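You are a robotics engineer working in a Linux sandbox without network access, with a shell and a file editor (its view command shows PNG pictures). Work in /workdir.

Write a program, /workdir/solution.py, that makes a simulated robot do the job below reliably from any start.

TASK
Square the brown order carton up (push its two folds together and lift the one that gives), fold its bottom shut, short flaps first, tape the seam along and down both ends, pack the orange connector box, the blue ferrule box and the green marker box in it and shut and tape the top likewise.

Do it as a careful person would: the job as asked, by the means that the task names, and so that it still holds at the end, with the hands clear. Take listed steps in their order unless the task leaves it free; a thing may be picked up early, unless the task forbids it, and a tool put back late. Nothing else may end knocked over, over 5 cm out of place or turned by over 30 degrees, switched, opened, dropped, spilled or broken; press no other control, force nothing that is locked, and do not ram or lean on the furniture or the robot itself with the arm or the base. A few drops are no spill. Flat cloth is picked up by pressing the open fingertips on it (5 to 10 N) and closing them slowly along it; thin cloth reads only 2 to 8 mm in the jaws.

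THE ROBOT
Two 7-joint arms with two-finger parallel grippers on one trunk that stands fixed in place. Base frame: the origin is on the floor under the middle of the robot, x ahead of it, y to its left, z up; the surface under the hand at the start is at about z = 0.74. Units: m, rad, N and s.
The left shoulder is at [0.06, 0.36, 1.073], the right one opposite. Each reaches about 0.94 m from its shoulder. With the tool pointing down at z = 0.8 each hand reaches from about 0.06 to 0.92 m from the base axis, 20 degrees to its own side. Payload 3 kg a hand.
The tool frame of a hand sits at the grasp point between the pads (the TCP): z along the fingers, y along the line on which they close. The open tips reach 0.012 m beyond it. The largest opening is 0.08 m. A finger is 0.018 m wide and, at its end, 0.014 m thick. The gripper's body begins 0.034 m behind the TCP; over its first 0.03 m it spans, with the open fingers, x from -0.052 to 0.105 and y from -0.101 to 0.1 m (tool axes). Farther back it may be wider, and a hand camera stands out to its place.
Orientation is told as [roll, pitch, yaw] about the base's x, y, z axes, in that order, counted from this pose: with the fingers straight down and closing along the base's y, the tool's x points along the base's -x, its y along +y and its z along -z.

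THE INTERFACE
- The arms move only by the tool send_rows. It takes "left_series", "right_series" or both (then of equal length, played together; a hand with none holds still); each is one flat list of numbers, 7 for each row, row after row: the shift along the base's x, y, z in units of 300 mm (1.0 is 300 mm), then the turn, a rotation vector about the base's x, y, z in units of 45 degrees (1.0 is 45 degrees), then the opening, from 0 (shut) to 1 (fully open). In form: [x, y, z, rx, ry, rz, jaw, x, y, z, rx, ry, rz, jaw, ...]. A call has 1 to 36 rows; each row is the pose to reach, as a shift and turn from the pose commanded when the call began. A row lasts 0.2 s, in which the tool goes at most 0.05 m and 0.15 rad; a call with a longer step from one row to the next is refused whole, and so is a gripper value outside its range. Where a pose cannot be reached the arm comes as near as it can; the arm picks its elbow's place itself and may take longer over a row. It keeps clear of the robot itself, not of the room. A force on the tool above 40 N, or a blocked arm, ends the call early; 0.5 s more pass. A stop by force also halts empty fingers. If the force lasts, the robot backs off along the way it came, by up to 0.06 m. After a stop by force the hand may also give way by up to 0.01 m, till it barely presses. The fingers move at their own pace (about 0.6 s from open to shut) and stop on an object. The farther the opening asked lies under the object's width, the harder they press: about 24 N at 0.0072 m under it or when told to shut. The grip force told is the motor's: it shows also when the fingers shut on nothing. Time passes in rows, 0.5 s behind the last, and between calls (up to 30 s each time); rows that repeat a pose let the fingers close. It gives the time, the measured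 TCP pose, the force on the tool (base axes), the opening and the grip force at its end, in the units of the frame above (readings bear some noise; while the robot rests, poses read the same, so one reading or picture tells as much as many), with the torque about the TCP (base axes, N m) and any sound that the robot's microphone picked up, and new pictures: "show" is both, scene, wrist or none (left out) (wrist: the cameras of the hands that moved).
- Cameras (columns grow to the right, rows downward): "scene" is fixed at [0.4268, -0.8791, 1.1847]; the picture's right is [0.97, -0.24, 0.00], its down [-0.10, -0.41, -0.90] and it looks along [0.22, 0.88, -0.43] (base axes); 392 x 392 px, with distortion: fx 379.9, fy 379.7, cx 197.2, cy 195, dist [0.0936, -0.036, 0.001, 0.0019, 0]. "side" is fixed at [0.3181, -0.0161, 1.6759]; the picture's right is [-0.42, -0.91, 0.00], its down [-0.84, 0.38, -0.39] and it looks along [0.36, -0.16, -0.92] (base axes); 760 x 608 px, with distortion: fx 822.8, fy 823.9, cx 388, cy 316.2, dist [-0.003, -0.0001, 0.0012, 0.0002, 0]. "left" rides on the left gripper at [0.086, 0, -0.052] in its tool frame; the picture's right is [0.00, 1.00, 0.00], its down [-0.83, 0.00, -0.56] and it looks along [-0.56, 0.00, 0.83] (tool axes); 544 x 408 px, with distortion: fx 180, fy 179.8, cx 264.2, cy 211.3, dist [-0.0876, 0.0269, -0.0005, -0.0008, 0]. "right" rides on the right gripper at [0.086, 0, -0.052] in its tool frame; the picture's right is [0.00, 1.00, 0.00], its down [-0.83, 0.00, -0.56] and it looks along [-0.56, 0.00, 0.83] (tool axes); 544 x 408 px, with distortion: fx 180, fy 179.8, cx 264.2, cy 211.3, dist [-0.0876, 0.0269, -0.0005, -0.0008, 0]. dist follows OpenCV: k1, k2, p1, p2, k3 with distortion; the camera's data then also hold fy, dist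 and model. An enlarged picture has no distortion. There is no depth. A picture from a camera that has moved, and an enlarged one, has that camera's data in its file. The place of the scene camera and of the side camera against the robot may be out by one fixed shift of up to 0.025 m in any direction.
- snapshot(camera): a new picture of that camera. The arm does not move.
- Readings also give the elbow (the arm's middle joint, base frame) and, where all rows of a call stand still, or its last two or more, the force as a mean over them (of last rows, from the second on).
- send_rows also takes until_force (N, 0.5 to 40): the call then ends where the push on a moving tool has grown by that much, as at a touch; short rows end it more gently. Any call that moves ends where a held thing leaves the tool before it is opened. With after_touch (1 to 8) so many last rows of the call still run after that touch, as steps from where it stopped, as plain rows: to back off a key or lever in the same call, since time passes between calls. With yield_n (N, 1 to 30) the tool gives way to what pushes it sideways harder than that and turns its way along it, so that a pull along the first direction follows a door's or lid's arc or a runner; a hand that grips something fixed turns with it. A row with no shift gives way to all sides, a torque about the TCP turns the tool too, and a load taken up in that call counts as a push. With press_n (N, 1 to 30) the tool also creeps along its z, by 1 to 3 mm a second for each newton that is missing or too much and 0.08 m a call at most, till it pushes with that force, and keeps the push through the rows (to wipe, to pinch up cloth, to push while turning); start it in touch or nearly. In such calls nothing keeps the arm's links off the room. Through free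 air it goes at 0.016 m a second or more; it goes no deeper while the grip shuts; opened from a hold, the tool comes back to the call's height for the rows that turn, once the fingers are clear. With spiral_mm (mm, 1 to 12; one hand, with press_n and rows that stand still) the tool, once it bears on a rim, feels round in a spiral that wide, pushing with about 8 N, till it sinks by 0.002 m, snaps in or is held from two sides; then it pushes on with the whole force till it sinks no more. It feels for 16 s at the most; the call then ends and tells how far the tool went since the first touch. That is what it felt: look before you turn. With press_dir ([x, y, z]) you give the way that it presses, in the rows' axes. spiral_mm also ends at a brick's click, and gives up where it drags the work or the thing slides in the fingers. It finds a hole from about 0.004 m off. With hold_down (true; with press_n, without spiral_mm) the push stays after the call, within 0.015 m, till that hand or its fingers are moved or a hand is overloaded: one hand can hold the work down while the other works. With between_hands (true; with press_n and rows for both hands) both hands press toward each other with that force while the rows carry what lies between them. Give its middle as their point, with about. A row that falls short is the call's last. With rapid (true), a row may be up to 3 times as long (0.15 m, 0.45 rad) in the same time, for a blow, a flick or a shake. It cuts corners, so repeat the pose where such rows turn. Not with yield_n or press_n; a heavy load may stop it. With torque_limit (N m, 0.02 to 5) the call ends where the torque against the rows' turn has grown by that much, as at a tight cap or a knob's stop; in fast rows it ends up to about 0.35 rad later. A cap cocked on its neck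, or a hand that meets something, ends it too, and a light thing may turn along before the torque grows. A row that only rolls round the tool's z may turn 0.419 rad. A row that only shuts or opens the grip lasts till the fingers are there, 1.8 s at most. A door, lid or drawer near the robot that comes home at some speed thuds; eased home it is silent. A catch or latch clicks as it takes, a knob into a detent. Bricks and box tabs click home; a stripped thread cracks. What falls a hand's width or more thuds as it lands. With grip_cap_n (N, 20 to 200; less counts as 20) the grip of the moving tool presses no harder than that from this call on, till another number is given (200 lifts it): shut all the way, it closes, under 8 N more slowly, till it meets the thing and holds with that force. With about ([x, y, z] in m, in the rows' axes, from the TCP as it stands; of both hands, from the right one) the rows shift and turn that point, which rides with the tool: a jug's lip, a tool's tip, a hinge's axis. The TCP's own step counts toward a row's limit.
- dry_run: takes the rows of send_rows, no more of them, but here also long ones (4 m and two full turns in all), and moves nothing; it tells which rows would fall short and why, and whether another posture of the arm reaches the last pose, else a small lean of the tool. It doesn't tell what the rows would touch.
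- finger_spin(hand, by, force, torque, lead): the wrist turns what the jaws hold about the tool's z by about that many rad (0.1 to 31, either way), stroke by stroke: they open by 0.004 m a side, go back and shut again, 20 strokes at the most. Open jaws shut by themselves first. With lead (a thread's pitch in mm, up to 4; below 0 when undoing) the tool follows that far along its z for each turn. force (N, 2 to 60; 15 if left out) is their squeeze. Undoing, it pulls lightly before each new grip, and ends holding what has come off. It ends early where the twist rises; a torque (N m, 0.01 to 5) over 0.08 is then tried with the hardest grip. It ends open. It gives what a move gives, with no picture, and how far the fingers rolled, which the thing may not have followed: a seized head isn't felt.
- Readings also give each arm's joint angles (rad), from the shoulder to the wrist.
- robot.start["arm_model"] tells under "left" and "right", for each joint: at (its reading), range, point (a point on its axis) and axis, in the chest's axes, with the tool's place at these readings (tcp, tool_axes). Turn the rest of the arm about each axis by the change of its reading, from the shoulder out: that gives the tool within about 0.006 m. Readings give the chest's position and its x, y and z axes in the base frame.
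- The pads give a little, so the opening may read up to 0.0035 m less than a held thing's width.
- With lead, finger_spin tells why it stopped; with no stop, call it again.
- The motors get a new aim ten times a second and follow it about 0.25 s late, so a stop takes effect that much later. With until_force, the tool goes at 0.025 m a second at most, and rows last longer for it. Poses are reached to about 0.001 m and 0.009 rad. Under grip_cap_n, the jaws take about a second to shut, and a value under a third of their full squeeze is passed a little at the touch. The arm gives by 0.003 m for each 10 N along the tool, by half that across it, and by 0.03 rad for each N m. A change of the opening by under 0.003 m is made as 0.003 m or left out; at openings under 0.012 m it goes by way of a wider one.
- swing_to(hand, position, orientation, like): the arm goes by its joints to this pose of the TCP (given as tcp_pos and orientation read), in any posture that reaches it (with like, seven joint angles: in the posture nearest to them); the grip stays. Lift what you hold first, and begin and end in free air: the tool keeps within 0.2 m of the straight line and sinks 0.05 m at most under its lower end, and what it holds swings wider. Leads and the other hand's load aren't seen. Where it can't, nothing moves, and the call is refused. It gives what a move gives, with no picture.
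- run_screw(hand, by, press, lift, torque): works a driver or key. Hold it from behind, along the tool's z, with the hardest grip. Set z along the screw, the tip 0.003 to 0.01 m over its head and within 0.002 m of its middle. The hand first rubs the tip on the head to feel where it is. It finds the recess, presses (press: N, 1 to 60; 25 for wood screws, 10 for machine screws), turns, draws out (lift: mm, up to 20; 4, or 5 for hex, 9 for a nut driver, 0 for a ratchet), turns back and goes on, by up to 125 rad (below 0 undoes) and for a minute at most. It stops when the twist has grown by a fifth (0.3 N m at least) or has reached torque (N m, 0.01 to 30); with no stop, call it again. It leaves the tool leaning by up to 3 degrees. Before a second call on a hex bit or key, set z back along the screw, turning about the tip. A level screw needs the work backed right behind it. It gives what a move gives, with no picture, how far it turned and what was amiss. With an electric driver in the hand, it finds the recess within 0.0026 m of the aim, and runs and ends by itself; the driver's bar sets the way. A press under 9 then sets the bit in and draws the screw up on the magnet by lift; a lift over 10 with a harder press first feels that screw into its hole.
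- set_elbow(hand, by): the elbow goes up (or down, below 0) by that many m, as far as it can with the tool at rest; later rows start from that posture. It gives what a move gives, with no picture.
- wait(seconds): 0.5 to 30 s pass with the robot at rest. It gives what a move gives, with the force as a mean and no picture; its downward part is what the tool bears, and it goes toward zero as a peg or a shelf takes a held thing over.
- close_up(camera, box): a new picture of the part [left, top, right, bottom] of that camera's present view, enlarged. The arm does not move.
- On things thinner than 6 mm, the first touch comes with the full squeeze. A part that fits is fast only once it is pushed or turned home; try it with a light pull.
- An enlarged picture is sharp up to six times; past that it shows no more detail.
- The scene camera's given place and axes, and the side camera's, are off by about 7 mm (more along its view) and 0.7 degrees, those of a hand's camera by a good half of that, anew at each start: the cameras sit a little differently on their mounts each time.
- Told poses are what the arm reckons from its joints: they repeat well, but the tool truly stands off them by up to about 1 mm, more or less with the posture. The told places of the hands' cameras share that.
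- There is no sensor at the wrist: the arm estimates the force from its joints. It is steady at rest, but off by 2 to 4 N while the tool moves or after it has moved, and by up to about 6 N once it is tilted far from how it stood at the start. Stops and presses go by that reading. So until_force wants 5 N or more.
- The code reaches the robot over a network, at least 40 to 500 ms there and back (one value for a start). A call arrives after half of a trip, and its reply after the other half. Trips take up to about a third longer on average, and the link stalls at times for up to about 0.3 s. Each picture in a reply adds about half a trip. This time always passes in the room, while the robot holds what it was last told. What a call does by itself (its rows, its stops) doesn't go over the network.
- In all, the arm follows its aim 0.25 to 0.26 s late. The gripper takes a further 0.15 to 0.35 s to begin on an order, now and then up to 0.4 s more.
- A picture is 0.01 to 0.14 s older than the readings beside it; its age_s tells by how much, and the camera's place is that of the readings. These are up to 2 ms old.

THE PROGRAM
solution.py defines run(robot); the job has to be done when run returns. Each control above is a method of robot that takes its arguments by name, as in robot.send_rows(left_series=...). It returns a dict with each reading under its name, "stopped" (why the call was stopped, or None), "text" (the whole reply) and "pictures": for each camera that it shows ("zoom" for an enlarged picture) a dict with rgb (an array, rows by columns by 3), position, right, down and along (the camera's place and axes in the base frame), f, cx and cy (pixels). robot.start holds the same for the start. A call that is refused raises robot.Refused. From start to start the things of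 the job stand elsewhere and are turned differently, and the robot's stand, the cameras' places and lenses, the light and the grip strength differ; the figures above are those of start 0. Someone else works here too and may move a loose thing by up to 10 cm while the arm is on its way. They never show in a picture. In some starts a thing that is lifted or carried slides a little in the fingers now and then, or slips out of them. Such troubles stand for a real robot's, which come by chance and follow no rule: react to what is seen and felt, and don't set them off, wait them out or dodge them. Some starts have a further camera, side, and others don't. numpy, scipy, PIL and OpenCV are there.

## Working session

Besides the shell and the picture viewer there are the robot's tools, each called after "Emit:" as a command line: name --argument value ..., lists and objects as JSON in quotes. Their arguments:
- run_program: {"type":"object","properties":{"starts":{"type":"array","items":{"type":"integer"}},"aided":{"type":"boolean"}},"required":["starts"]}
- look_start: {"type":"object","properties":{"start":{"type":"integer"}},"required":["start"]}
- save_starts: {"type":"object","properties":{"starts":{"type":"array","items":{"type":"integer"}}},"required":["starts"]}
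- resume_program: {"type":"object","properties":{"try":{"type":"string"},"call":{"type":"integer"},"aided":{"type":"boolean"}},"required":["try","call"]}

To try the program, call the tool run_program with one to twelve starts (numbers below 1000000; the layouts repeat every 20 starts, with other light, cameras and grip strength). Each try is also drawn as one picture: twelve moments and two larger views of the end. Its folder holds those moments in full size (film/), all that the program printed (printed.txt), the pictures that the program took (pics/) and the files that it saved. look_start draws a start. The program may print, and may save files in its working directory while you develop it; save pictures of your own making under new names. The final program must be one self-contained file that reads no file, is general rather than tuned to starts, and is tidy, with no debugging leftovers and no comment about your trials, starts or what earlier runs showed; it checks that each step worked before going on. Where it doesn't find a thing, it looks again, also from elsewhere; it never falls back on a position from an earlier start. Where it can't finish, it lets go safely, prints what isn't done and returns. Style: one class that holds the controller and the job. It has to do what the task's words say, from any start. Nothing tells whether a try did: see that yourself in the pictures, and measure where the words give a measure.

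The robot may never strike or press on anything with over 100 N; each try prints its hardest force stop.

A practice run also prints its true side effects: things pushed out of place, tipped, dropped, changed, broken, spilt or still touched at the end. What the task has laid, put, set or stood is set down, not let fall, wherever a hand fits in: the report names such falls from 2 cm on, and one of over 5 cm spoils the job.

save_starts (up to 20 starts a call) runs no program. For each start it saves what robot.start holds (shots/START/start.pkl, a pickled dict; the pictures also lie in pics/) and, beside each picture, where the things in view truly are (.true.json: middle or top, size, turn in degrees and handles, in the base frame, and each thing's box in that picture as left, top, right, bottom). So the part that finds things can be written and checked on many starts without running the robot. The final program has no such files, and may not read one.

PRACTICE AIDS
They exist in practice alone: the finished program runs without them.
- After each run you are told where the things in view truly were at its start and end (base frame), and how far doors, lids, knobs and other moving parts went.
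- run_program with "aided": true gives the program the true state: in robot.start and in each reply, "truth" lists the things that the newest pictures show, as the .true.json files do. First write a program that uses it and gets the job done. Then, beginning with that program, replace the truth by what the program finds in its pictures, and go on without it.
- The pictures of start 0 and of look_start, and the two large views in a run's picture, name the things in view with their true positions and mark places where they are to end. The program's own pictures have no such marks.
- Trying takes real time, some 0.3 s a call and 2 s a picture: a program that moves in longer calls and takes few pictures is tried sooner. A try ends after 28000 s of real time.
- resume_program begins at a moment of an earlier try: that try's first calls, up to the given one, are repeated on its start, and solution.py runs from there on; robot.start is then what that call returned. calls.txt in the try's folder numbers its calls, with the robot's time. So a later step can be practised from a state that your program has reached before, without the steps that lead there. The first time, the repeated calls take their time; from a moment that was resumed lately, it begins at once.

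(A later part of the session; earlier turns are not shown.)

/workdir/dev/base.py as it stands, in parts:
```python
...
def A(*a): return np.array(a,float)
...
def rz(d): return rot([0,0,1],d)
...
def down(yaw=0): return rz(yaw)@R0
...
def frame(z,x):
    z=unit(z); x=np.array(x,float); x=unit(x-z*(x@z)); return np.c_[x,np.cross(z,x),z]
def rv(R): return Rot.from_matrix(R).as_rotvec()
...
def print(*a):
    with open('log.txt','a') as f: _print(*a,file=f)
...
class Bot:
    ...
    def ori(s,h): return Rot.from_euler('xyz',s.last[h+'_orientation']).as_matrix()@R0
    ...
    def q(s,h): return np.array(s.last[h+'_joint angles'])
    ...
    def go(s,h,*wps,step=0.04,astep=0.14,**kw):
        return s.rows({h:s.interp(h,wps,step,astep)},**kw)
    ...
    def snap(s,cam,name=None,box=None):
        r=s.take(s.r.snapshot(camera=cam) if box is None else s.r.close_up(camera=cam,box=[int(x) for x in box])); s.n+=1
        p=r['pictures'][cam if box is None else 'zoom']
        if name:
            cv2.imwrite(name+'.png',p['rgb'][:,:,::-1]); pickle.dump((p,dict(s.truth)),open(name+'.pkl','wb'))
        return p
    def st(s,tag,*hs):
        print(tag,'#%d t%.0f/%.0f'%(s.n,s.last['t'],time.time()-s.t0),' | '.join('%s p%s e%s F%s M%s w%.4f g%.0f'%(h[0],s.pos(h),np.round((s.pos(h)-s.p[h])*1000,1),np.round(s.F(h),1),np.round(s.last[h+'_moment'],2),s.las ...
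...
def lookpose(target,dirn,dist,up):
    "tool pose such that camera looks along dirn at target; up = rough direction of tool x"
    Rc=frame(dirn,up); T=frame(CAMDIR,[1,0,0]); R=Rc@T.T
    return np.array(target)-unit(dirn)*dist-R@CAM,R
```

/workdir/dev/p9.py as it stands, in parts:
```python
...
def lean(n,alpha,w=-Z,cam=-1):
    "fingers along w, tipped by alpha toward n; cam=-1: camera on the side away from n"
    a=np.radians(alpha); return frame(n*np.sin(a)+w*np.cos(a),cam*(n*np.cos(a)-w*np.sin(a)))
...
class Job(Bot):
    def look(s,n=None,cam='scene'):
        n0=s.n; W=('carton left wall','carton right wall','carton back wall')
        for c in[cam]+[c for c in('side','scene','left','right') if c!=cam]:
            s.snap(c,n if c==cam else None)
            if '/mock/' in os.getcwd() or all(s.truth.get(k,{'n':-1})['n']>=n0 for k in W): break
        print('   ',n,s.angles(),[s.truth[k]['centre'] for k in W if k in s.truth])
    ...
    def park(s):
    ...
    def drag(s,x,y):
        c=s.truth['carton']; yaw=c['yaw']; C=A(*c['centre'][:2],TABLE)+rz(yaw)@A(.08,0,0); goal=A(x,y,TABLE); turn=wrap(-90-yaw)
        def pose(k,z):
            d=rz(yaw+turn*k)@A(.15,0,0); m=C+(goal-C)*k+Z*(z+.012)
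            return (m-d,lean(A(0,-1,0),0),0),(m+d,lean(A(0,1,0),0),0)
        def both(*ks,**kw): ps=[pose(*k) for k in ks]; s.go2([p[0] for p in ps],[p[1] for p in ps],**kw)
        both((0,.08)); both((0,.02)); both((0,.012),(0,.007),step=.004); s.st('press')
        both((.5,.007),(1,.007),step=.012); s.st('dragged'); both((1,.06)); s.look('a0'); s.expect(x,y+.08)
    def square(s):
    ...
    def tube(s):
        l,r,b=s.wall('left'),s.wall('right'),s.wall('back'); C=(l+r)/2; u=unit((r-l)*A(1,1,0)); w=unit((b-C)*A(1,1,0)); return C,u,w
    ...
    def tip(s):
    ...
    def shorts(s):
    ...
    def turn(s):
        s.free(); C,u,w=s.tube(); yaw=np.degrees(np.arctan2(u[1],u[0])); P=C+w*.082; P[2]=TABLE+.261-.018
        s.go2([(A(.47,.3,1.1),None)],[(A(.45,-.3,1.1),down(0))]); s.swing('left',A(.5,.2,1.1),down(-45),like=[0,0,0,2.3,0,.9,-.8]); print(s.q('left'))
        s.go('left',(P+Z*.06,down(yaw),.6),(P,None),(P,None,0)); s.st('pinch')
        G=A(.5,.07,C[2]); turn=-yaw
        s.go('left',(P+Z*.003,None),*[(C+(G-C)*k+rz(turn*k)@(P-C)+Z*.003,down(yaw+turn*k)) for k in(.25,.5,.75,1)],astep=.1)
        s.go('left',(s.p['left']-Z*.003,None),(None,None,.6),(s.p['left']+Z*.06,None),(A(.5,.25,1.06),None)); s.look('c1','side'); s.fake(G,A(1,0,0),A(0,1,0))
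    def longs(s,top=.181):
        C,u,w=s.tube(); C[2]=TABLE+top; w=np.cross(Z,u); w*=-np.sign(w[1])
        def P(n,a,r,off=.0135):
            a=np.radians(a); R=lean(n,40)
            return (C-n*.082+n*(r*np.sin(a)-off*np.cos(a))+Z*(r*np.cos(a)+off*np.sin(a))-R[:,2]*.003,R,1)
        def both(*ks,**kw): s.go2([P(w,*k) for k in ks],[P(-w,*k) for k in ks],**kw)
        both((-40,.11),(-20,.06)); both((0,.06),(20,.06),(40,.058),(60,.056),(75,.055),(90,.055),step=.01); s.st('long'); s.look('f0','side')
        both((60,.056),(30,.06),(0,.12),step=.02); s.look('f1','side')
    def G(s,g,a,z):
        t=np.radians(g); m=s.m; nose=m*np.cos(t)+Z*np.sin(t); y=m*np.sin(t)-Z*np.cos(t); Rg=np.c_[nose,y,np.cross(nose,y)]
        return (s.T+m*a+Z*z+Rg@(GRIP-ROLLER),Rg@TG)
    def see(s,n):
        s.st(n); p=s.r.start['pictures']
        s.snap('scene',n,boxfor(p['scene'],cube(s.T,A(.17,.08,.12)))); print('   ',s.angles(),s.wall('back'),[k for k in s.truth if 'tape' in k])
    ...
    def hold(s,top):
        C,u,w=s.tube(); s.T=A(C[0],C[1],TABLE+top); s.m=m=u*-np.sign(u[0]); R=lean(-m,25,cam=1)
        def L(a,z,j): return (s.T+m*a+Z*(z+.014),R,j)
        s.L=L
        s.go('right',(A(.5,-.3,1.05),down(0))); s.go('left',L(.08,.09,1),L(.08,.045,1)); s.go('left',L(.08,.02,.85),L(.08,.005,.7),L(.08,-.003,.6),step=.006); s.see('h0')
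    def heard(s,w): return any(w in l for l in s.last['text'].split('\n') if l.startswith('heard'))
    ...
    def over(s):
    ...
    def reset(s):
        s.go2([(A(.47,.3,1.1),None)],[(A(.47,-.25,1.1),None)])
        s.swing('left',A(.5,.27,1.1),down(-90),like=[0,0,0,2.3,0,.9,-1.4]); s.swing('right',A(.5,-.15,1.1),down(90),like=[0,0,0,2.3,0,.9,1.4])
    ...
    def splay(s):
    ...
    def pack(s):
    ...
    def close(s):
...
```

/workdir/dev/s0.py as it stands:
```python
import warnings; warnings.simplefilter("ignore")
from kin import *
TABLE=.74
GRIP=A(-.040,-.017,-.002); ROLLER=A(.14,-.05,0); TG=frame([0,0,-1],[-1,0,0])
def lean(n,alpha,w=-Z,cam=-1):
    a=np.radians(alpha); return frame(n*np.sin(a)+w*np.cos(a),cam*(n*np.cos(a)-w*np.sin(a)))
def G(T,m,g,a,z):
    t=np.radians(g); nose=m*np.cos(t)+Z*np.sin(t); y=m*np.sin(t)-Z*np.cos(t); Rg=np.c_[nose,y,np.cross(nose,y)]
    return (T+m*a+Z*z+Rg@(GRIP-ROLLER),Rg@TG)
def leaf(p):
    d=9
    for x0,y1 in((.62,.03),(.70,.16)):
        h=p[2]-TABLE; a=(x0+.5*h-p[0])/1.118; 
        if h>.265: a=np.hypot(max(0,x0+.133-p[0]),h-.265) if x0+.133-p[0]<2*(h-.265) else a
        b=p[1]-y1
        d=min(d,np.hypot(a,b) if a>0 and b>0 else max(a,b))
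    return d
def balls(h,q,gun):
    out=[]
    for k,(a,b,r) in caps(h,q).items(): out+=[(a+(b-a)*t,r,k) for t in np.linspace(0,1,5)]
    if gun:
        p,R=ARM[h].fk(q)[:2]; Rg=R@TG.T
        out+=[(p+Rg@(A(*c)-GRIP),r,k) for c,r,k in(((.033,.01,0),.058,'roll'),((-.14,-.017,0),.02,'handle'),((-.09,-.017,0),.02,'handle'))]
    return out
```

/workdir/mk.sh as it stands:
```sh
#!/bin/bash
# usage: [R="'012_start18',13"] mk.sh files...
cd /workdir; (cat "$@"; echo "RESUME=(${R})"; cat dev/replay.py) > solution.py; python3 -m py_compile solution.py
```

```bash
cd /workdir/dev; cat > s4.py <<'E'
from s3 import *
G_=[(psi,cx,cy,phi,flip,-76,top) for psi in(80,90,105) for cx in(.48,.53) for cy in(.1,.17) for phi,flip in((0,0),(20,0),(28,1),(-20,1)) for top in(.108,)]
with mp.Pool(2) as p: res=p.map(ev,G_)
for a,r in res:
    if r: print(a[:5],'mg %.2f'%r[0],' '.join('%d:%.0f%s'%(k,v[0]*1000,v[1]) for k,v in r[1].items() if k in(17,3,13)),'rob %.0f%s'%(r[2][0]*1000,r[2][1]),r[4][0].round(1),r[4][6].round(1))
E
python s4.py
```

```text
(80, 0.48, 0.1, 0, 0) mg -0.00 17:-37body 3:9body 13:20body rob 85tail [0.1 0.7 0.4 1.7 1.9 1.  0.9] [ 0.2  0.3  0.8  2.6  2.8  1.2 -1.1]
(80, 0.48, 0.1, 20, 0) mg -0.48 17:-35body 3:11body 13:22body rob -1f2 [ 0.7  0.7 -0.3  1.6  1.8  1.1  1.2] [-0.1 -1.6  1.8  2.5  2.9  0.6  0.9]
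(80, 0.48, 0.1, 28, 1) mg -0.17 17:-35body 3:12body 13:22body rob -9f2 [-0.1  0.8  0.8  1.6  1.   0.6 -1.7] [-0.1 -1.6  1.8  2.5  2.9  0.5 -2.1]
(80, 0.48, 0.1, -20, 1) mg 0.03 17:-43body 3:6body 13:17body rob 59elb [ 0.6  0.8 -0.2  1.7  2.4  1.6 -2.3] [ 2.   0.6 -0.9  2.6  2.8  1.9 -3.6]
(80, 0.48, 0.17, 20, 0) mg -0.39 17:-3fl 3:25body 13:27body rob -62f2 [0.4 0.8 0.2 1.5 1.5 0.8 1.3] [ 2.8  1.7 -1.4  2.3  2.8  0.6  1. ]
(80, 0.48, 0.17, 28, 1) mg -0.09 17:-0fl 3:27body 13:28body rob -65f2 [ 0.6  0.7 -0.1  1.4  1.5  0.9 -1.7] [ 2.9  1.7 -1.3  2.2  2.9  0.4 -2.1]
(80, 0.48, 0.17, -20, 1) mg 0.08 17:-13fl 3:20body 13:23body rob -35elb [ 1.4  1.6 -1.3  1.6 -2.7  1.6 -1.6] [ 2.6  1.5 -1.1  2.4 -2.7  1.6 -2.9]
(80, 0.53, 0.1, 0, 0) mg 0.18 17:-53fl 3:-38body 13:-27body rob 110tail [-0.2  1.   0.8  1.5  1.5  0.8  1. ] [-0.1  0.5  1.   2.6  2.6  1.1 -1.2]
(80, 0.53, 0.1, 20, 0) mg -0.66 17:-33fl 3:-35body 13:-25body rob 61f2 [-0.1  0.9  0.8  1.4  1.   0.6  1.4] [-1.7 -0.1  2.7  2.5  2.8  0.9 -0.7]
(80, 0.53, 0.1, 28, 1) mg -0.24 17:-38cam 3:-34body 13:-24body rob -22f2 [-0.1  1.   0.8  1.4  0.7  0.6 -1.5] [-0.3 -1.6  1.8  2.5  2.8  0.6 -2.2]
(80, 0.53, 0.1, -20, 1) mg 0.02 17:-60fl 3:-40body 13:-30body rob 73elb [ 0.5  0.9 -0.2  1.5  2.4  1.5 -2.2] [ 1.8  0.6 -0.9  2.6  2.7  1.9 -3.6]
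(80, 0.53, 0.17, 0, 0) mg 0.03 17:-53fl 3:-16body 13:-21body rob 58tail [ 0.6  0.9 -0.2  1.3  2.1  1.1  1.1] [ 1.   0.4  0.1  2.4  2.8  1.2 -0.8]
(80, 0.53, 0.17, 20, 0) mg -0.53 17:-33fl 3:-11body 13:-19body rob -34f2 [ 0.6  0.9 -0.2  1.2  1.7  1.   1.4] [ 2.7  1.3 -1.4  2.3  2.8  0.7  0.6]
(80, 0.53, 0.17, 28, 1) mg -0.17 17:-15fl 3:-7body 13:-19body rob -55f2 [ 0.6  0.9 -0.1  1.2  1.4  0.9 -1.6] [ 2.7  1.6 -1.4  2.2  2.9  0.5 -2.3]
(80, 0.53, 0.17, -20, 1) mg 0.05 17:-57l7b 3:-13body 13:-24body rob 58tail [ 0.5  1.  -0.1  1.3  2.4  1.4 -2.3] [ 1.8  0.7 -0.8  2.4  2.8  1.7 -3.6]
(90, 0.48, 0.1, 0, 0) mg 0.16 17:-36l7b 3:2body 13:8body rob 120wr- [-0.1  1.   0.8  1.5  1.4  0.9  1. ] [-1.  -0.3  2.1  2.8  2.7  1.5 -0.6]
(90, 0.48, 0.1, 20, 0) mg -0.39 17:-27fl 3:5body 13:11body rob 99l7a [0.1 0.8 0.5 1.4 1.2 0.9 1.3] [ 2.6 -0.9 -1.8  2.7  2.9  0.8 -1.8]
(90, 0.48, 0.1, 28, 1) mg -0.42 17:-16fl 3:7body 13:12body rob 28f2 [ 0.6  0.8 -0.2  1.4  1.4  1.1 -1.8] [-0.2 -1.1  1.7  2.7  2.9  0.8 -2.8]
(90, 0.48, 0.1, -20, 1) mg 0.06 17:-45l7a 3:0body 13:6body rob 40elb [ 0.6  0.9 -0.2  1.5  2.3  1.6 -2.2] [ 2.   0.7 -1.   2.7  2.6  2.1 -3.6]
(90, 0.48, 0.17, 20, 0) mg -0.47 17:-18l7b 3:47body 13:17body rob 86wr- [0.4 0.9 0.2 1.2 1.4 0.9 1.4] [-0.2  0.7  1.3  2.5  2.9  0.9 -1.5]
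(90, 0.48, 0.17, 28, 1) mg -0.36 17:5l7b 3:51body 13:18body rob -32f2 [ 0.6  0.9 -0.1  1.2  1.4  1.  -1.6] [ 2.9  1.4 -1.4  2.4  2.8  0.7 -2.5]
(90, 0.48, 0.17, -20, 1) mg 0.04 17:-45l7a 3:30l7a 13:12body rob 57elb [ 0.6  1.  -0.2  1.3  2.3  1.5 -2.2] [ 1.9  0.7 -0.9  2.5  2.6  1.9 -3.6]
(90, 0.53, 0.1, 0, 0) mg 0.37 17:-41l7a 3:-37body 13:-39body rob 146wr- [-0.   1.1  0.7  1.2  1.2  0.9  1.2] [-0.3  0.5  1.1  2.6  2.3  1.1 -1. ]
(90, 0.53, 0.1, 20, 0) mg -0.01 17:-11fl 3:-32body 13:-36body rob 123l7a [-0.   1.1  0.7  1.2  0.8  0.8  1.5] [-1.4 -0.1  2.5  2.7  2.9  1.  -0.8]
(90, 0.53, 0.1, 28, 1) mg -0.43 17:-25cam 3:-28body 13:-35body rob 80f1 [ 0.5  1.  -0.2  1.1  1.4  1.2 -1.6] [-0.4 -0.6  1.6  2.7  2.7  0.9 -3.3]
(90, 0.53, 0.1, -20, 1) mg 0.02 17:-91l7a 3:-34body 13:-41body rob 60elb [ 0.   1.2  0.6  1.2  1.7  1.2 -2.2] [ 1.8  0.8 -1.   2.6  2.5  2.1 -3.6]
(90, 0.53, 0.17, 0, 0) mg 0.42 17:-41l7a 3:-9l7a 13:-33body rob 97tail [0.1 1.2 0.7 1.  1.2 0.9 1.2] [-0.   0.6  1.   2.4  2.4  1.  -1. ]
(90, 0.53, 0.17, 20, 0) mg -0.21 17:-1l7b 3:12l7b 13:-30body rob 105tail [0.5 1.1 0.1 0.9 1.4 1.1 1.5] [ 0.1  0.4  1.   2.5  2.8  0.9 -1.1]
(90, 0.53, 0.17, 28, 1) mg -0.34 17:-7wr- 3:24l7b 13:-29body rob -4f2 [-2.3 -1.3  2.2  0.8  2.1  1.4 -1.4] [-0.5 -1.1  1.7  2.4  2.8  0.8 -2.8]
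(90, 0.53, 0.17, -20, 1) mg 0.02 17:-91l7a 3:-16l7a 13:-35body rob 94elb [ 0.1  1.3  0.7  1.   1.6  1.1 -2.2] [ 1.7  0.6 -0.8  2.4  2.5  1.9 -3.6]
(105, 0.48, 0.1, 0, 0) mg 0.22 17:-47l7b 3:-19l7a 13:-1l7a rob 79wr- [0.  1.2 0.8 1.1 1.  1.1 1.3] [-1.2 -0.3  2.   2.8  2.2  1.7 -0.6]
(105, 0.48, 0.1, 20, 0) mg 0.16 17:-16fl 3:10l7a 13:11body rob 82wr- [ 0.8  1.1 -0.6  1.   1.8  1.5  1.4] [ 1.5 -0.1 -0.5  2.9  2.4  1.1 -0.8]
(105, 0.48, 0.1, 28, 1) mg 0.06 17:0fl 3:33l7b 13:13body rob 68l7a [ 0.6  1.  -0.1  1.   1.3  1.3 -1.6] [-0.2 -0.4  1.3  2.9  2.7  1.1 -3.6]
(105, 0.48, 0.1, -20, 1) mg 0.02 17:-85l7a 3:-24l7a 13:-6l7a rob 114wr- [ 0.1  1.3  0.7  1.1  1.4  1.3 -2.1] [-0.8  1.4  1.2  2.6  0.9  0.6 -3.6]
(105, 0.48, 0.17, 0, 0) mg 0.39 17:-32l7a 3:-7l7a 13:5l7a rob 140wr- [0.3 1.3 0.6 0.8 1.1 1.1 1.4] [-0.2  0.4  1.   2.6  2.   1.1 -0.8]
(105, 0.48, 0.17, 20, 0) mg 0.30 17:-11wr- 3:19l7a 13:26l7a rob 127wr- [0.4 1.3 0.4 0.6 0.9 1.2 1.7] [ 0.1  0.1  1.   2.7  2.6  1.  -0.8]
(105, 0.48, 0.17, 28, 1) mg -0.02 17:-17wr- 3:48l7a 13:35body rob 81f2 [ 0.3  1.4  0.9  0.6  0.2  1.1 -1.3] [-0.4 -0.6  1.7  2.7  2.8  1.1 -3.4]
(105, 0.48, 0.17, -20, 1) mg 0.05 17:-71l7a 3:-11l7a 13:-0l7a rob 154tail [ 0.2  1.4  0.8  0.8  1.3  1.2 -2. ] [-0.6  1.6  1.3  2.5  0.8  0.4 -3.6]
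(105, 0.53, 0.1, 0, 0) mg 0.29 17:-51wr 3:-59l7a 13:-48l7a rob 116wr- [0.2 1.4 0.7 0.6 0.9 1.2 1.5] [-0.6  0.5  1.1  2.6  1.7  1.1 -0.8]
(105, 0.53, 0.1, 20, 0) mg 0.12 17:-56wr- 3:-13l7b 13:-29body rob 105wr- [0.2 1.4 0.9 0.6 0.3 1.2 1.7] [-0.9 -0.   1.7  2.8  2.3  1.1 -0.7]
(105, 0.53, 0.1, 28, 1) mg -0.20 17:-56wr- 3:9l7b 13:-22body rob 103wr- [ 0.3  1.5  1.   0.4  0.1  1.3 -1.3] [-0.5 -0.4  1.4  2.8  2.5  1.1 -3.6]
(105, 0.53, 0.1, -20, 1) mg 0.04 17:-59wr 3:-70l7a 13:-53l7a rob 154wr- [ 0.2  1.5  0.7  0.6  1.3  1.3 -1.9] [-0.8  1.2  1.2  2.5  0.9  0.8 -3.6]
(105, 0.53, 0.17, 0, 0) mg -0.21 17:-36wr- 3:-27l7a 13:-14l7a rob 164wr- [0.2 1.7 1.5 0.5 0.  1.  1.7] [ 0.1  0.4  0.7  2.5  2.   1.2 -0.7]
(105, 0.53, 0.17, 20, 0) mg -0.14 17:-33wr- 3:12l7a 13:2body rob 161wr- [0.3 1.5 1.1 0.5 0.2 1.1 1.8] [-0.3  0.4  1.2  2.6  2.4  0.8 -0.9]
(105, 0.53, 0.17, 28, 1) mg -0.25 17:-29wr- 3:35l7b 13:7body rob 86f1 [ 0.3  1.4  1.   0.5  0.2  1.1 -1.3] [-0.6 -0.6  1.7  2.7  2.7  1.1 -3.4]
(105, 0.53, 0.17, -20, 1) mg -0.22 17:-64l7a 3:-29l7a 13:-17l7a rob 95elb [ 0.7  1.4 -0.4  0.7  2.4  1.5 -1.8] [ 1.6  0.8 -0.9  2.4  2.2  2.2 -3.6]
```

```bash
cd /workdir/dev; cat > s4.py <<'E'
from s3 import *
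G_=[(psi,cx,cy,phi,flip,-72,top) for psi in(100,110,120) for cx in(.42,.45,.48) for cy in(.13,.17,.21,.25) for phi,flip in((20,0),) for top in(.108,.184)]
with mp.Pool(2) as p: res=p.map(ev,G_)
for (a,r),(a2,r2) in zip(res[::2],res[1::2]):
    if r and r2: print(a[:3],'mg %.2f %.2f'%(r[0],r2[0]),' '.join('%d:%.0f%s'%(k,v[0]*1000,v[1]) for k,v in r[1].items() if k in(17,3,13,9)),'rob %.0f%s'%(r[2][0]*1000,r[2][1]),r[4][0].round(1),r[4][6].round(1))
E
python s4.py
```

```text
(100, 0.42, 0.13) mg -0.15 -0.00 17:-15l7b 9:10l7a 3:52l7a 13:53body rob 74l7a [0.2 0.9 0.5 1.4 1.1 1.  1.4] [ 2.6 -0.2 -1.4  2.8  2.9  1.  -1.1]
(100, 0.42, 0.17) mg -0.11 -0.02 17:-8l7b 9:9l7a 3:59l7a 13:57body rob 67wr- [0.2 1.  0.7 1.2 0.9 0.9 1.5] [-0.3  0.4  1.4  2.7  2.8  0.9 -1.2]
(100, 0.42, 0.21) mg -0.17 -0.06 17:-5l7a 9:28l7a 3:66l7a 13:72body rob 53wr- [0.3 1.1 0.7 1.1 0.8 0.9 1.6] [-1.5 -0.1  2.8  2.6  2.8  0.9 -0.8]
(100, 0.42, 0.25) mg -0.46 -0.10 17:15l7a 9:59l7a 3:74l7a 13:78l7a rob 37tail [0.6 1.2 0.1 0.8 1.3 1.1 1.6] [ 0.   0.5  1.2  2.4  2.9  0.8 -1.3]
(100, 0.45, 0.13) mg 0.02 0.04 17:-27l7b 9:-7l7b 3:27l7a 13:25body rob 79wr- [0.1 1.  0.6 1.2 0.9 1.  1.5] [-0.3 -0.2  1.5  2.8  2.8  1.1 -0.7]
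(100, 0.45, 0.17) mg 0.03 0.03 17:-17l7b 9:-5l7a 3:33l7a 13:29body rob 77wr- [0.4 1.1 0.3 1.  1.1 1.1 1.5] [ 0.4  0.1  0.8  2.7  2.8  1.  -0.9]
(100, 0.45, 0.21) mg -0.03 0.02 17:-2l7a 9:18l7a 3:40l7a 13:47l7a rob 67wr- [-2.2 -1.3  2.3  0.8  2.1  1.4  1.7] [-1.5 -0.2  2.7  2.6  2.9  1.  -0.8]
(100, 0.45, 0.25) mg -0.14 -0.14 17:12l7a 9:48l7a 3:56l7a 13:61l7a rob 43tail [0.4 1.4 0.9 0.6 0.4 1.  1.9] [ 0.3  0.4  0.9  2.4  2.9  0.8 -1.1]
(100, 0.48, 0.13) mg 0.16 0.21 17:-9l7b 9:-14l7b 3:5l7a 13:-3body rob 104l7a [0.3 1.1 0.5 1.  1.  1.1 1.6] [ 0.   0.   1.   2.8  2.7  1.  -0.8]
(100, 0.48, 0.17) mg 0.12 0.12 17:-9wr- 9:-1l7a 3:10l7a 13:3body rob 103wr- [0.4 1.2 0.4 0.7 0.9 1.1 1.7] [ 0.1  0.2  1.   2.6  2.7  0.9 -0.9]
(100, 0.48, 0.21) mg -0.07 -0.12 17:-10wr- 9:13l7a 3:26l7a 13:32body rob 88tail [0.3 1.4 0.9 0.6 0.4 1.  1.8] [ 0.5  0.2  0.6  2.5  2.8  0.9 -0.9]
(100, 0.48, 0.25) mg -0.30 -0.24 17:3l7a 9:35l7a 3:50l7a 13:56l7a rob 53tail [0.3 1.5 1.2 0.7 0.  0.9 1.9] [ 0.5  0.3  0.7  2.4  2.8  0.8 -1. ]
(110, 0.42, 0.13) mg 0.05 0.12 17:-9l7b 9:1l7a 3:36l7a 13:45l7a rob 57wr- [0.2 1.1 0.7 1.1 0.8 1.1 1.6] [-0.1 -0.4  1.3  2.9  2.6  1.3 -0.5]
(110, 0.42, 0.17) mg 0.24 0.26 17:2l7a 9:29l7a 3:42l7a 13:49l7a rob 99l7a [0.3 1.2 0.7 0.9 0.7 1.1 1.7] [-1.   0.   2.1  2.8  2.6  1.  -0.8]
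(110, 0.42, 0.21) mg 0.19 0.10 17:23l7a 9:62l7a 3:59l7a 13:61l7a rob 91wr- [0.4 1.4 0.8 0.7 0.5 1.1 1.8] [ 0.5  0.1  0.7  2.7  2.6  1.  -0.8]
(110, 0.42, 0.25) mg -0.18 -0.18 17:44l7a 9:89l7a 3:84l7a 13:80l7a rob 81roll [0.4 1.5 1.  0.5 0.2 1.1 1.9] [ 0.5  0.2  0.7  2.6  2.6  0.9 -0.8]
(110, 0.45, 0.13) mg 0.18 0.18 17:-3l7b 9:4l7a 3:12l7a 13:20l7a rob 87wr- [ 0.8  1.3 -0.8  0.8  2.   1.6  1.6] [ 2.  -0.1 -1.1  2.9  2.4  1.  -0.8]
(110, 0.45, 0.17) mg 0.11 0.06 17:-13wr- 9:25l7a 3:23l7a 13:29l7a rob 111wr- [0.3 1.4 0.9 0.6 0.4 1.2 1.8] [ 0.1  0.   1.   2.8  2.5  1.1 -0.7]
(110, 0.45, 0.21) mg -0.15 -0.14 17:8wr- 9:48l7a 3:46l7a 13:50l7a rob 117wr- [0.4 1.5 1.2 0.5 0.  1.1 1.9] [ 0.1  0.2  1.   2.6  2.5  0.9 -0.8]
(110, 0.45, 0.25) mg -0.37 -0.33 17:31l7a 9:74l7a 3:73l7a 13:73l7a rob 97tail [0.4 1.5 1.1 0.6 0.1 1.  1.9] [ 0.5  0.2  0.6  2.5  2.5  0.9 -0.8]
(110, 0.48, 0.13) mg 0.06 -0.01 17:-24wr- 9:3wr- 3:-0l7a 13:7l7a rob 96wr- [ 0.8  1.5 -1.2  0.6  2.4  1.7  1.7] [ 2.1 -0.1 -1.2  2.8  2.3  1.1 -0.7]
(110, 0.48, 0.17) mg -0.16 -0.19 17:-21wr- 9:17l7a 3:18l7a 13:25l7a rob 121wr- [0.3 1.5 1.1 0.5 0.2 1.2 1.8] [ 0.   0.1  0.9  2.7  2.4  1.  -0.7]
(110, 0.48, 0.21) mg -0.37 -0.34 17:12wr- 9:44l7a 3:47l7a 13:52l7a rob 145tail [0.4 1.4 0.8 0.6 0.5 1.1 1.8] [ 0.1  0.2  0.9  2.6  2.4  0.9 -0.8]
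(110, 0.48, 0.25) mg -0.57 -0.65 17:21l7a 9:60l7a 3:61l7a 13:64l7a rob 109tail [0.4 1.5 1.  0.5 0.3 1.  1.8] [ 0.2  0.3  0.9  2.5  2.5  0.8 -0.9]
(120, 0.42, 0.13) mg 0.10 0.05 17:-0wr- 9:42wr- 3:30l7a 13:34l7a rob 47wr- [ 0.8  1.4 -0.8  0.5  2.   1.7  1.7] [ 2.  -0.3 -1.2  2.9  2.   1.  -0.8]
(120, 0.42, 0.17) mg -0.03 -0.11 17:14wr- 9:64wr- 3:54l7a 13:54l7a rob 73wr- [0.3 1.5 1.2 0.6 0.  1.3 1.8] [ 1.  -0.  -0.   2.8  2.2  1.2 -0.7]
(120, 0.42, 0.21) mg -0.22 -0.31 17:47wr- 9:93l7a 3:82l7a 13:75l7a rob 110wr- [0.4 1.5 1.1 0.6 0.2 1.2 1.8] [ 1.   0.   0.   2.7  2.2  1.1 -0.7]
(120, 0.42, 0.25) mg -0.54 -0.50 17:71l7a 9:118l7a 3:111l7a 13:99l7a rob 109roll [0.4 1.5 1.2 0.6 0.1 1.1 1.9] [ 1.   0.1  0.1  2.6  2.3  1.1 -0.7]
(120, 0.45, 0.13) mg -0.06 -0.12 17:-21wr- 9:20wr- 3:23l7a 13:28l7a rob 62wr- [0.3 1.5 1.2 0.6 0.  1.3 1.8] [-1.   0.3  1.7  2.8  1.9  0.9 -0.8]
(120, 0.45, 0.17) mg -0.20 -0.28 17:5wr- 9:53wr- 3:43l7a 13:46l7a rob 86wr- [0.3 1.5 1.1 0.6 0.2 1.3 1.8] [ 0.9  0.  -0.1  2.8  2.1  1.2 -0.6]
(120, 0.45, 0.21) mg -0.51 -0.51 17:34wr- 9:77l7a 3:71l7a 13:69l7a rob 121wr- [0.3 1.5 1.2 0.7 0.1 1.1 1.8] [ 0.9  0.1 -0.   2.7  2.2  1.1 -0.6]
(120, 0.45, 0.25) mg -0.72 -0.74 17:58l7a 9:103l7a 3:95l7a 13:87l7a rob 132roll [0.5 1.5 1.1 0.5 0.2 1.1 1.8] [ 0.9  0.1  0.1  2.6  2.2  1.1 -0.6]
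(120, 0.48, 0.13) mg -0.29 -0.30 17:-16wr- 9:17wr- 3:20l7a 13:26l7a rob 83wr- [0.2 1.4 1.  0.7 0.3 1.2 1.8] [-0.9  0.9  1.5  2.8  1.7  0.4 -0.8]
(120, 0.48, 0.17) mg -0.49 -0.46 17:-5wr- 9:41wr- 3:37l7a 13:42l7a rob 103wr- [0.3 1.5 1.2 0.7 0.1 1.2 1.8] [ 1.2  0.1 -0.4  2.7  2.   1.2 -0.6]
(120, 0.48, 0.21) mg -0.70 -0.73 17:23wr- 9:65l7a 3:58l7a 13:59l7a rob 133wr- [0.4 1.5 1.1 0.6 0.2 1.1 1.8] [-0.4  0.3  1.2  2.6  2.   0.9 -0.7]
(120, 0.48, 0.25) mg -0.97 -0.98 17:44l7a 9:88l7a 3:86l7a 13:83l7a rob 156roll [0.3 1.4 1.1 0.7 0.1 1.  1.8] [ 0.   0.3  0.9  2.5  2.1  0.9 -0.7]
```

```bash
cd /workdir/dev; cat > p10.py <<'E'

PHI=np.radians(18)
GRIP=A(-.042,-.017,.001); TG=frame([np.sin(PHI),0,-np.cos(PHI)],[-1,0,0])
class Job2(Job):
    def fetch(s):
        at=A(.5,-.42,1.0)
        for _ in range(4):
            s.go('right',(A(.5,-.3,1.08),down(180*0),.6),(at,None)); s.snap('right')
            g=s.truth.get('blue tape gun',dict(centre=[.55,-.5,.77],yaw=0)); pg=A(*g['centre']); Rg=rz(g['yaw'])
            s.go('right',(pg+Rg@GRIP+Z*.08,Rg@TG),(pg+Rg@GRIP,Rg@TG),(None,None,0)); s.st('gun','right'); s.gun=getattr(s,'gun',(pg,Rg)); s.snap('right','g0')
            try:
                s.go('right',(s.p['right']+Z*.04,None),step=.025); p,R2=s.G(-80,-.16,.03)
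                s.go('right',(A(.58,-.3,.82),None),(A(.6,-.27,1.0),None),(p+A(0,-.2,0),R2),(p,R2),s.G(-80,-.14,-.05),step=.04,astep=.12); s.snap('right','g1'); print(s.q('right')); return
            except Slip: at=s.p['right']*A(1,1,0)+Z*1.05; s.go('right',(at,None,.6))
    def tape(s,tag):
        L=s.L; s.fetch()
        def mv(*ks,step=.005,astep=.08,log=True):
            s.go('right',*[s.G(*k) for k in ks],step=step,astep=astep); e=rv(s.ori('right')@s.R['right'].T)[1]
            if log: s.st('%s rot%.1f'%(ks[-1],np.degrees(e)),'right')
        for g,deep,st in((-80,-.118,.004),(-80,-.113,.004),(-80,-.113,.025),(-60,-.116,.004)):
            mv((g,-.14,-.05),step=.01,log=False); mv((g,deep,-.05),step=st); mv((g,-.121,-.05),(g,-.121,-.025))
            if s.heard('rip') or '/mock/' in os.getcwd(): break
            mv((g,-.135,-.03),step=.01,log=False)
        s.snap('right','g2')
        mv((g,-.122,-.01),(g,-.128,.002),(-75,-.124,.014),(-72,-.113,.019),(-70,-.102,.015),(-70,-.098,.011)); s.see('g3'); mv((-70,-.07,.011),step=.008); mv((-70,-.01,.011),step=.008)
        Rl=lean(A(0,-1,0),45)
        s.go('left',L(.09,.05,.6),(s.T+A(-.08,.14,.1),Rl),(s.T+A(0,.09,.04),Rl,0))
        s.go('left',(s.T+A(0,.075,.022),Rl),(s.T+A(0,.075,.009),Rl),step=.005); s.st('left','left')
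        mv((-70,.105,.011),step=.008); mv((-80,.116,.015),(-110,.125,.012),(-135,.129,0),(-148,.127,-.008),astep=.12); print(s.q('right'))
        mv((-148,.122,-.016),(-148,.122,-.05)); print(s.q('right')); s.snap('right','g4'); mv((-140,.122,-.05),(-130,.123,-.05),astep=.05); print('cut',s.heard('snap'))
        mv((-130,.15,-.05),step=.01,log=False); mv((-100,.17,.04),step=.03,astep=.12,log=False); s.go('left',(s.T+A(0,.12,.06),None),(A(.5,.3,1.1),down(-45),1))
        pg,Rg=s.gun
        s.go('right',(A(.4,-.22,1.08),None),(A(.5,-.35,.95),Rg@TG),(pg+Rg@GRIP+Z*.04,None),astep=.12); s.go('right',(pg+Rg@GRIP+Z*.002,None),step=.01); s.st('back','right')
        s.go('right',(None,None,.6),(s.p['right']+Z*.1,None),(A(.5,-.3,1.1),down(0),1)); s.look(tag+'0','side'); s.look(tag+'1'); print(s.truth['blue tape gun'])
        s.go('left',lookpose(s.T+s.m*-.11-Z*.03,A(-.7,-.3,-.8),.22,A(1,0,0)))if 0 else None
        if abs(s.tube()[0][0]-s.T[0])>.03: raise RuntimeError('carton moved')
def run(robot):
    b=Job2(robot)
    b.park(); b.drag(.47,0); b.square(); b.tip(); b.shorts(); b.turn(); b.longs(); b.hold(.183); b.tape('k'); b.over(); b.reset(); b.splay(); b.pack(); b.close()
E
cd ..; R="'035_start32',60" ./mk.sh dev/base.py dev/p9.py dev/p10.py; python dev/mock.py 32
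```

```text
MOCK call 82 right margin -0.00 row 21 q [ 0.22 -0.69  1.06  2.84  2.86  0.84 -0.27] p [0.234 0.071 1.04 ]
MOCK call 83 right margin -0.01 row 8 q [ 1.4  -0.25 -0.31  2.82  2.86  0.85 -0.95] p [0.239 0.071 0.998]
MOCK call 85 right margin -0.01 row 0 q [ 1.06 -0.25  0.05  2.82  2.86  0.85 -0.84] p [0.242 0.071 1.001]
MOCK call 114 arms gap 0.010 ('fore', 'wrist')
MOCK call 150 arms gap 0.008 ('fore', 'wrist')
MOCK call 152 arms gap 0.008 ('fore', 'wrist')
mock 32: calls 165, t 371 
```

```bash
cd /workdir; sed -i 's/-148/-144/g' dev/p10.py; R="'035_start32',60" ./mk.sh dev/base.py dev/p9.py dev/p10.py; python dev/mock.py 32
```

```text
MOCK call 82 right margin 0.02 row 18 q [ 0.91 -0.4   0.25  2.79  2.85  0.69 -0.67] p [0.243 0.071 1.049]
MOCK call 83 right margin 0.00 row 7 q [ 0.78 -0.3   0.36  2.81  2.86  0.82 -0.7 ] p [0.248 0.071 1.012]
MOCK call 85 right margin 0.02 row 0 q [ 0.7  -0.3   0.43  2.81  2.84  0.82 -0.65] p [0.251 0.071 1.01 ]
MOCK call 114 arms gap 0.010 ('fore', 'wrist')
MOCK call 150 arms gap 0.008 ('fore', 'wrist')
MOCK call 152 arms gap 0.008 ('fore', 'wrist')
mock 32: calls 165, t 370 
```

Emit:
resume_program --try "035_start32" --call 60 --aided true

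```text
start 32: the program ran to its end; ended at 323 s after 75 calls; force stops 1, the hardest at 40 N; side effects: oc carton front top is still touched; picture: runs/037_start32/film.png
truly, at the start (base frame, m): brown order carton middle [0.53, -0.122, 0.742], turned -87.0 degrees; orange connector box middle [0.429, 0.093, 0.76], turned -53.0 degrees; brown order carton inside top [0.485, -0.124, 0.823], turned -87.0 degrees; blue ferrule box middle [0.574, 0.065, 0.758], turned -179.0 degrees; green marker box middle [0.735, 0.05, 0.756], turned -55.0 degrees; brown order carton back wall middle [0.537, -0.282, 0.751], turned to 178.0 degrees (shut 90.0, open 0.0); brown order carton right wall middle [0.538, -0.312, 0.745], turned to 2.0 degrees (shut 90.0, open 0.0); blue tape gun middle [0.562, -0.501, 0.769], turned 18.0 degrees; brown order carton right top flap middle [0.625, -0.308, 0.745], turned to -0.0 degrees (shut 90.0, open 0.0); brown order carton back top flap middle [0.628, -0.278, 0.751], turned to 0.0 degrees (shut 90.0, open 0.0); brown order carton right bottom flap middle [0.451, -0.316, 0.745], turned to -0.0 degrees (shut 90.0, open 0.0); brown order carton back bottom flap middle [0.446, -0.286, 0.751], turned to 0.0 degrees (shut 90.0, open 0.0); brown order carton left top flap middle [0.616, -0.088, 0.748], turned to 0.0 degrees (shut 90.0, open 0.0); brown order carton left wall middle [0.528, -0.092, 0.748], turned to 2.0 degrees (shut 90.0, open 0.0); brown order carton front top flap middle [0.621, -0.118, 0.742], turned to 0.0 degrees (shut 90.0, open 0.0); brown order carton front bottom flap middle [0.439, -0.126, 0.742], turned to 0.0 degrees (shut 90.0, open 0.0)
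truly, at the end (base frame, m): brown order carton middle [0.518, 0.099, 0.82], turned 139.0 degrees; orange connector box middle [0.718, 0.32, 0.76], turned -90.0 degrees; blue ferrule box middle [0.631, 0.32, 0.758], turned 90.0 degrees; green marker box middle [0.8, 0.32, 0.756], turned -90.0 degrees; brown order carton left top flap middle [0.647, 0.079, 0.918], turned to -1.4 degrees (shut 90.0, open 0.0); brown order carton front top flap middle [0.511, 0.091, 0.911], turned to 1.3 degrees (shut 90.0, open 0.0); brown order carton back top flap middle [0.612, 0.216, 0.933], turned to 0.2 degrees (shut 90.0, open 0.0); brown order carton left wall middle [0.654, 0.089, 0.831], turned to 87.6 degrees (shut 90.0, open 0.0); brown order carton right top flap middle [0.477, 0.228, 0.918], turned to -0.8 degrees (shut 90.0, open 0.0); brown order carton back wall middle [0.621, 0.225, 0.842], turned to 92.4 degrees (shut 90.0, open 0.0); brown order carton left bottom flap middle [0.626, 0.119, 0.785], turned to 89.6 degrees (shut 90.0, open 0.0); brown order carton right wall middle [0.486, 0.236, 0.831], turned to 87.6 degrees (shut 90.0, open 0.0); brown order carton front bottom flap middle [0.548, 0.133, 0.756], turned to 61.6 degrees (shut 90.0, open 0.0); brown order carton right bottom flap middle [0.521, 0.215, 0.785], turned to 89.5 degrees (shut 90.0, open 0.0); brown order carton back bottom flap middle [0.604, 0.207, 0.767], turned to 58.7 degrees (shut 90.0, open 0.0); blue tape gun middle [0.868, 0.085, 0.769], turned 86.0 degrees
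truly, parts that move: brown order carton back wall turns from 90 (shut) to 0 (open) degrees: 178 at the start, 89.9 to 178 on the way, 92.4 at the end; brown order carton right wall turns from 90 (shut) to 0 (open) degrees: 2 at the start, 2 to 90.1 on the way, 87.6 at the end; brown order carton right top flap turns from 90 (shut) to 0 (open) degrees: -0 at the start, -0.8 to -0 on the way, -0.8 at the end; brown order carton back top flap turns from 90 (shut) to 0 (open) degrees: 0 at the start, 0 to 2.8 on the way, 0.2 at the end; brown order carton right bottom flap turns from 90 (shut) to 0 (open) degrees: -0 at the start, -0 to 90 on the way, 89.5 at the end; brown order carton back bottom flap turns from 90 (shut) to 0 (open) degrees: 0 at the start, 0 to 90.3 on the way, 58.7 at the end; brown order carton left top flap turns from 90 (shut) to 0 (open) degrees: 0 at the start, -1.5 to 0 on the way, -1.4 at the end; brown order carton left wall turns from 90 (shut) to 0 (open) degrees: 2 at the start, 2 to 90.1 on the way, 87.6 at the end
```

```bash
cd /workdir; M='s/x/x/' ./lgs 220 70; ./vw 4 480 380 'g*.png' 'k*.png' 'm*.png' abort.png
```

```text
/workdir/runs/037_start32
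======== live from here 60
h0 #60 l p[0.4172 0.0695 0.9382] e[-0.3 -1.4 4.2] F[-0.8 1.8 10.4] M[-0.06 0.16 -0.1] w0.0470 g0 | r p[0.5001 -0.2998 1.0503] e[0.1 0.2 0.3] F[0.6 0.2 -0.2] M[0.08 0.07 0.17] 
 kbf=90 ktf=1 fbf=90 ftf=1 lbf=90 lw=88 rbf=90 [0.502 0.153 0.871] ['blue tape gun']
gun #64 r p[0.5273 -0.5296 0.7698] e[-0. 0.5 -0.2] F[0.5 1.5 0.3] M[-0.28 0.31 0.04] w0.0219 g26 
 stop: stopped in row 36 (right hand): the held thing left the tool; the commanded pose is now th
 REACH ['right hand out of reach, approached as far as the arm can: row 26 (row 26: the arm is stretched; short by 0.006 m and 0.0 rad)']
gun #71 r p[0.5277 -0.5296 0.8096] e[0.4 -0.5 0.6] F[-1.1 0.1 0.1] M[0.07 -0.18 0.06] w0.0000 g19 
[0.693 0.663 -0.408 1.499 1.665 1.279 1.276]
(-80, -0.118, -0.05) rot0.1 #78 r p[0.6802 0.0685 1.0469] e[0.6 -0.2 0.4] F[0.9 2.2 -1.5] M[0.35 0.03 0.14] w0.0000 g18 
(-80, -0.121, -0.025) rot0.1 #79 r p[0.6833 0.0682 1.0724] e[0.7 -0.5 0.9] F[-0.6 0.9 -2.4] M[0.34 -0.09 0.05] w0.0000 g20 
(-80, -0.113, -0.05) rot0.1 #82 r p[0.6751 0.0682 1.0471] e[0.5 -0.5 0.6] F[0.7 2.1 -0.2] M[0.34 -0.14 0.3] w0.0000 g19 
(-80, -0.121, -0.025) rot0.1 #83 r p[0.6832 0.0679 1.072] e[0.6 -0.8 0.5] F[-0.5 1.9 -1.7] M[0.25 -0.15 0.16] w0.0000 g19 
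(-80, -0.113, -0.05) rot0.0 #86 r p[0.6752 0.0683 1.0475] e[0.6 -0.4 1.] F[0.4 2.7 -1.9] M[0.35 -0.05 0.17] w0.0000 g19 
(-80, -0.121, -0.025) rot0.1 #87 r p[0.6828 0.0682 1.0721] e[0.2 -0.5 0.6] F[-0.6 1.6 -1.2] M[0.05 -0.09 -0.15] w0.0000 g19 
(-60, -0.116, -0.05) rot-0.0 #90 r p[0.7336 0.0681 1.0149] e[0.5 -0.3 0.8] F[-0.1 1.3 -1.3] M[0.32 -0.08 0.15] w0.0000 g19 
(-60, -0.121, -0.025) rot0.0 #91 r p[0.7383 0.0684 1.04] e[0.2 -0. 0.9] F[-1.3 1.5 -2.1] M[0.47 -0.2 -0.02] w0.0000 g19 
(-70, -0.098, 0.011) rot0.1 #94 r p[0.689 0.0687 1.0947] e[0.2 0.1 1.] F[2. 2.9 -0.1] M[0.08 0.05 0.38] w0.0000 g19 
g3 #94 l p[0.4179 0.0695 0.9402] e[0.4 -1.4 6.2] F[2.3 0. 7.2] M[0.08 0.07 -0.23] w0.0478 g0 | r p[0.689 0.0687 1.0947] e[0.2 0.1 1.] F[2. 2.9 -0.1] M[0.08 0.05 0.38] w0.0000 g19 
 kbf=88 ktf=1 fbf=87 ftf=1 lbf=90 lw=88 rbf=90 rtf=-1 [0.502 0.153 0.871] ['blue tape gun']
(-70, -0.07, 0.011) rot0.0 #96 r p[0.6611 0.0684 1.0943] e[0.3 -0.4 0.6] F[0.2 2.5 -1.4] M[0.17 -0.05 0.25] w0.0000 g20 
(-70, -0.01, 0.011) rot0.1 #97 r p[0.6009 0.0683 1.0941] e[0.1 -0.7 0.4] F[1.9 1.4 -0.8] M[0.24 -0.03 0.38] w0.0000 g19 
left #99 l p[0.4975 0.1441 0.9407] e[0. -1.4 8.7] F[-1.9 -1.3 10.4] M[-0.02 -0.02 -0.2] w0.0000 g20 
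(-70, 0.105, 0.011) rot0.0 #100 r p[0.4861 0.0687 1.0945] e[0.3 -0.9 0.8] F[1.8 2.1 -1.7] M[0.44 -0.09 0.32] w0.0000 g19 
(-144, 0.127, -0.008) rot0.0 #102 r p[0.2429 0.07 1.0498] e[0.2 -0.6 1.1] F[0.8 1.9 -0.9] M[0.3 -0.07 0.22] w0.0000 g19 
[0.916 -0.4 0.237 2.782 2.847 0.668 -0.672]
(-144, 0.122, -0.05) rot0.1 #103 r p[0.2481 0.0702 1.0073] e[0.4 -0.4 0.6] F[1.4 2.4 -1.1] M[0.26 -0.02 0.44] w0.0000 g19 
[0.801 -0.283 0.326 2.808 2.854 0.817 -0.712]
(-130, 0.123, -0.05) rot0.1 #105 r p[0.2832 0.0702 1.0347] e[0.4 -0.3 1.1] F[-1.3 1.8 -1.7] M[0.18 -0.12 0.04] w0.0000 g18 
cut False
back #110 r p[0.5276 -0.5311 0.7726] e[0.3 -1. 0.6] F[-0.2 0.9 1.8] M[-0.13 0. 0.05] w0.0000 g20 
 k0 kbf=53 ktf=1 fbf=53 ftf=1 lbf=90 lw=88 rbf=90 rtf=-1 [[0.382, 0.075, 0.871], [0.606, 0.073, 0.871], [0.498, 0.156, 0.871]]
 k1 kbf=53 ktf=1 fbf=53 ftf=1 lbf=90 lw=88 rbf=90 rtf=-1 [[0.382, 0.075, 0.871], [0.606, 0.073, 0.871], [0.498, 0.156, 0.871]]
{'name': 'blue tape gun', 'centre': [0.562, -0.5, 0.808], 'size': [0.307, 0.125, 0.058], 'yaw': 18.0, 'tilt': 0, 'foot_top_z': [0.778, 0.838], 'handles': [[0.479, -0.545, 0.809]], 'n': 65}
squeeze #116 l p[0.5 0.171 0.8642] e[0.9 2.3 3.5] F[2.2 6. -1.] M[-0.08 0.19 -0.29] | r p[0.4986 -0.0246 0.8615] e[1.2 -3.8 0.8] F[-0.5 -6. -0.7] M[0.52 -0.26 0.04] 
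turned #117 l p[0.4948 0.1712 0.8533] F[0.9 12.4 -4.] M[-0.18 0.22 -0.17] | r p[0.4894 -0.024 0.8526] F[-0.2 -11.7 -0.3] M[0.31 -0.04 0.5] 
 m0 kbf=52 ktf=1 fbf=52 ftf=1 lbf=88 lw=89 rbf=88 [[0.498, 0.069, 0.965], [0.498, 0.073, 0.742], [0.498, 0.153, 0.854]]
squeeze #121 l p[0.4892 0.1715 0.8696] e[0.3 2.7 0.1] F[0.7 5.2 -1.1] M[-0.07 0.09 -0.28] | r p[0.4872 -0.0241 0.8691] e[-0. -3.4 -0.4] F[1.9 -5.2 -0.3] M[0.3 -0.22 0.19] 
turned #122 l p[0.5154 0.1674 0.8083] F[0.8 12.8 0.9] M[-0.05 0. -0.33] | r p[0.5148 -0.0283 0.8081] F[0.2 -11.8 0.7] M[0.41 -0.02 0.09] 
 m1 kbf=55 ktf=1 fbf=52 ftf=1 lbf=89 lw=88 rbf=89 [[0.612, 0.109, 0.83], [0.389, 0.112, 0.83], [0.499, 0.177, 0.783]]
splay #130 l p[0.5019 0.2509 0.8542] e[-0.5 0. -0.3] F[-0.1 0.2 0.] M[0.09 -0.12 -0.01] | r p[0.498 -0.03 0.8541] e[-0.6 -0.1 -0.4] F[0.2 0.9 0.7] M[-0.05 0.01 0.13] 
 n0 kbf=53 fbf=52 ftf=1 lbf=89 ltf=-2 lw=88 rbf=89 [[0.608, 0.149, 0.832], [0.384, 0.143, 0.832], [0.491, 0.211, 0.782]]
 stop: stopped in row 6 (left hand): the force on the tool passed its limit at 40 N (the readings
ABORT #134 l p[0.5841 0.1069 0.9316] F[-0.8 2. -2.2] M[-0.26 0.01 0.03] | r p[0.4162 0.1133 0.9268] F[0.8 0.6 1.8] M[-0.11 0.08 0.11] 
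Traceback 112,dz=-.004) for k in ks],**kw)
 ~~~~~^^^^^^^^^^^^^^^^^^^^^^^^^^^^^^^^^^^^^^^^^^^^^^^^^^^^^^^^^^^^^^^^^^^^^^^^^^^^^^^^^^^^^^^^^
 File "solution.py", line 75, in go2
 return s.rows({'left':s.interp('left',L,step,astep),'right':s.interp('right',Rr,step,astep)},**kw)
 ~~~~~~^^^^^^^^^^^^^^^^^^^^^^^^^^^^^^^^^^^^^^^^^^^^^^^^^^^^^^^^^^^^^^^^^^^^^^^^^^^^^^^^^^^^^
 File "solution.py", line 68, in rows
 if 'as was asked' not in r['stopped'] and s.strict: s.st('ABORT'); s.snap('scene','abort'); raise RuntimeError('stop')
 ^^^^^^^^^^^^^^^^^^^^^^^^^^
RuntimeError: stop
```

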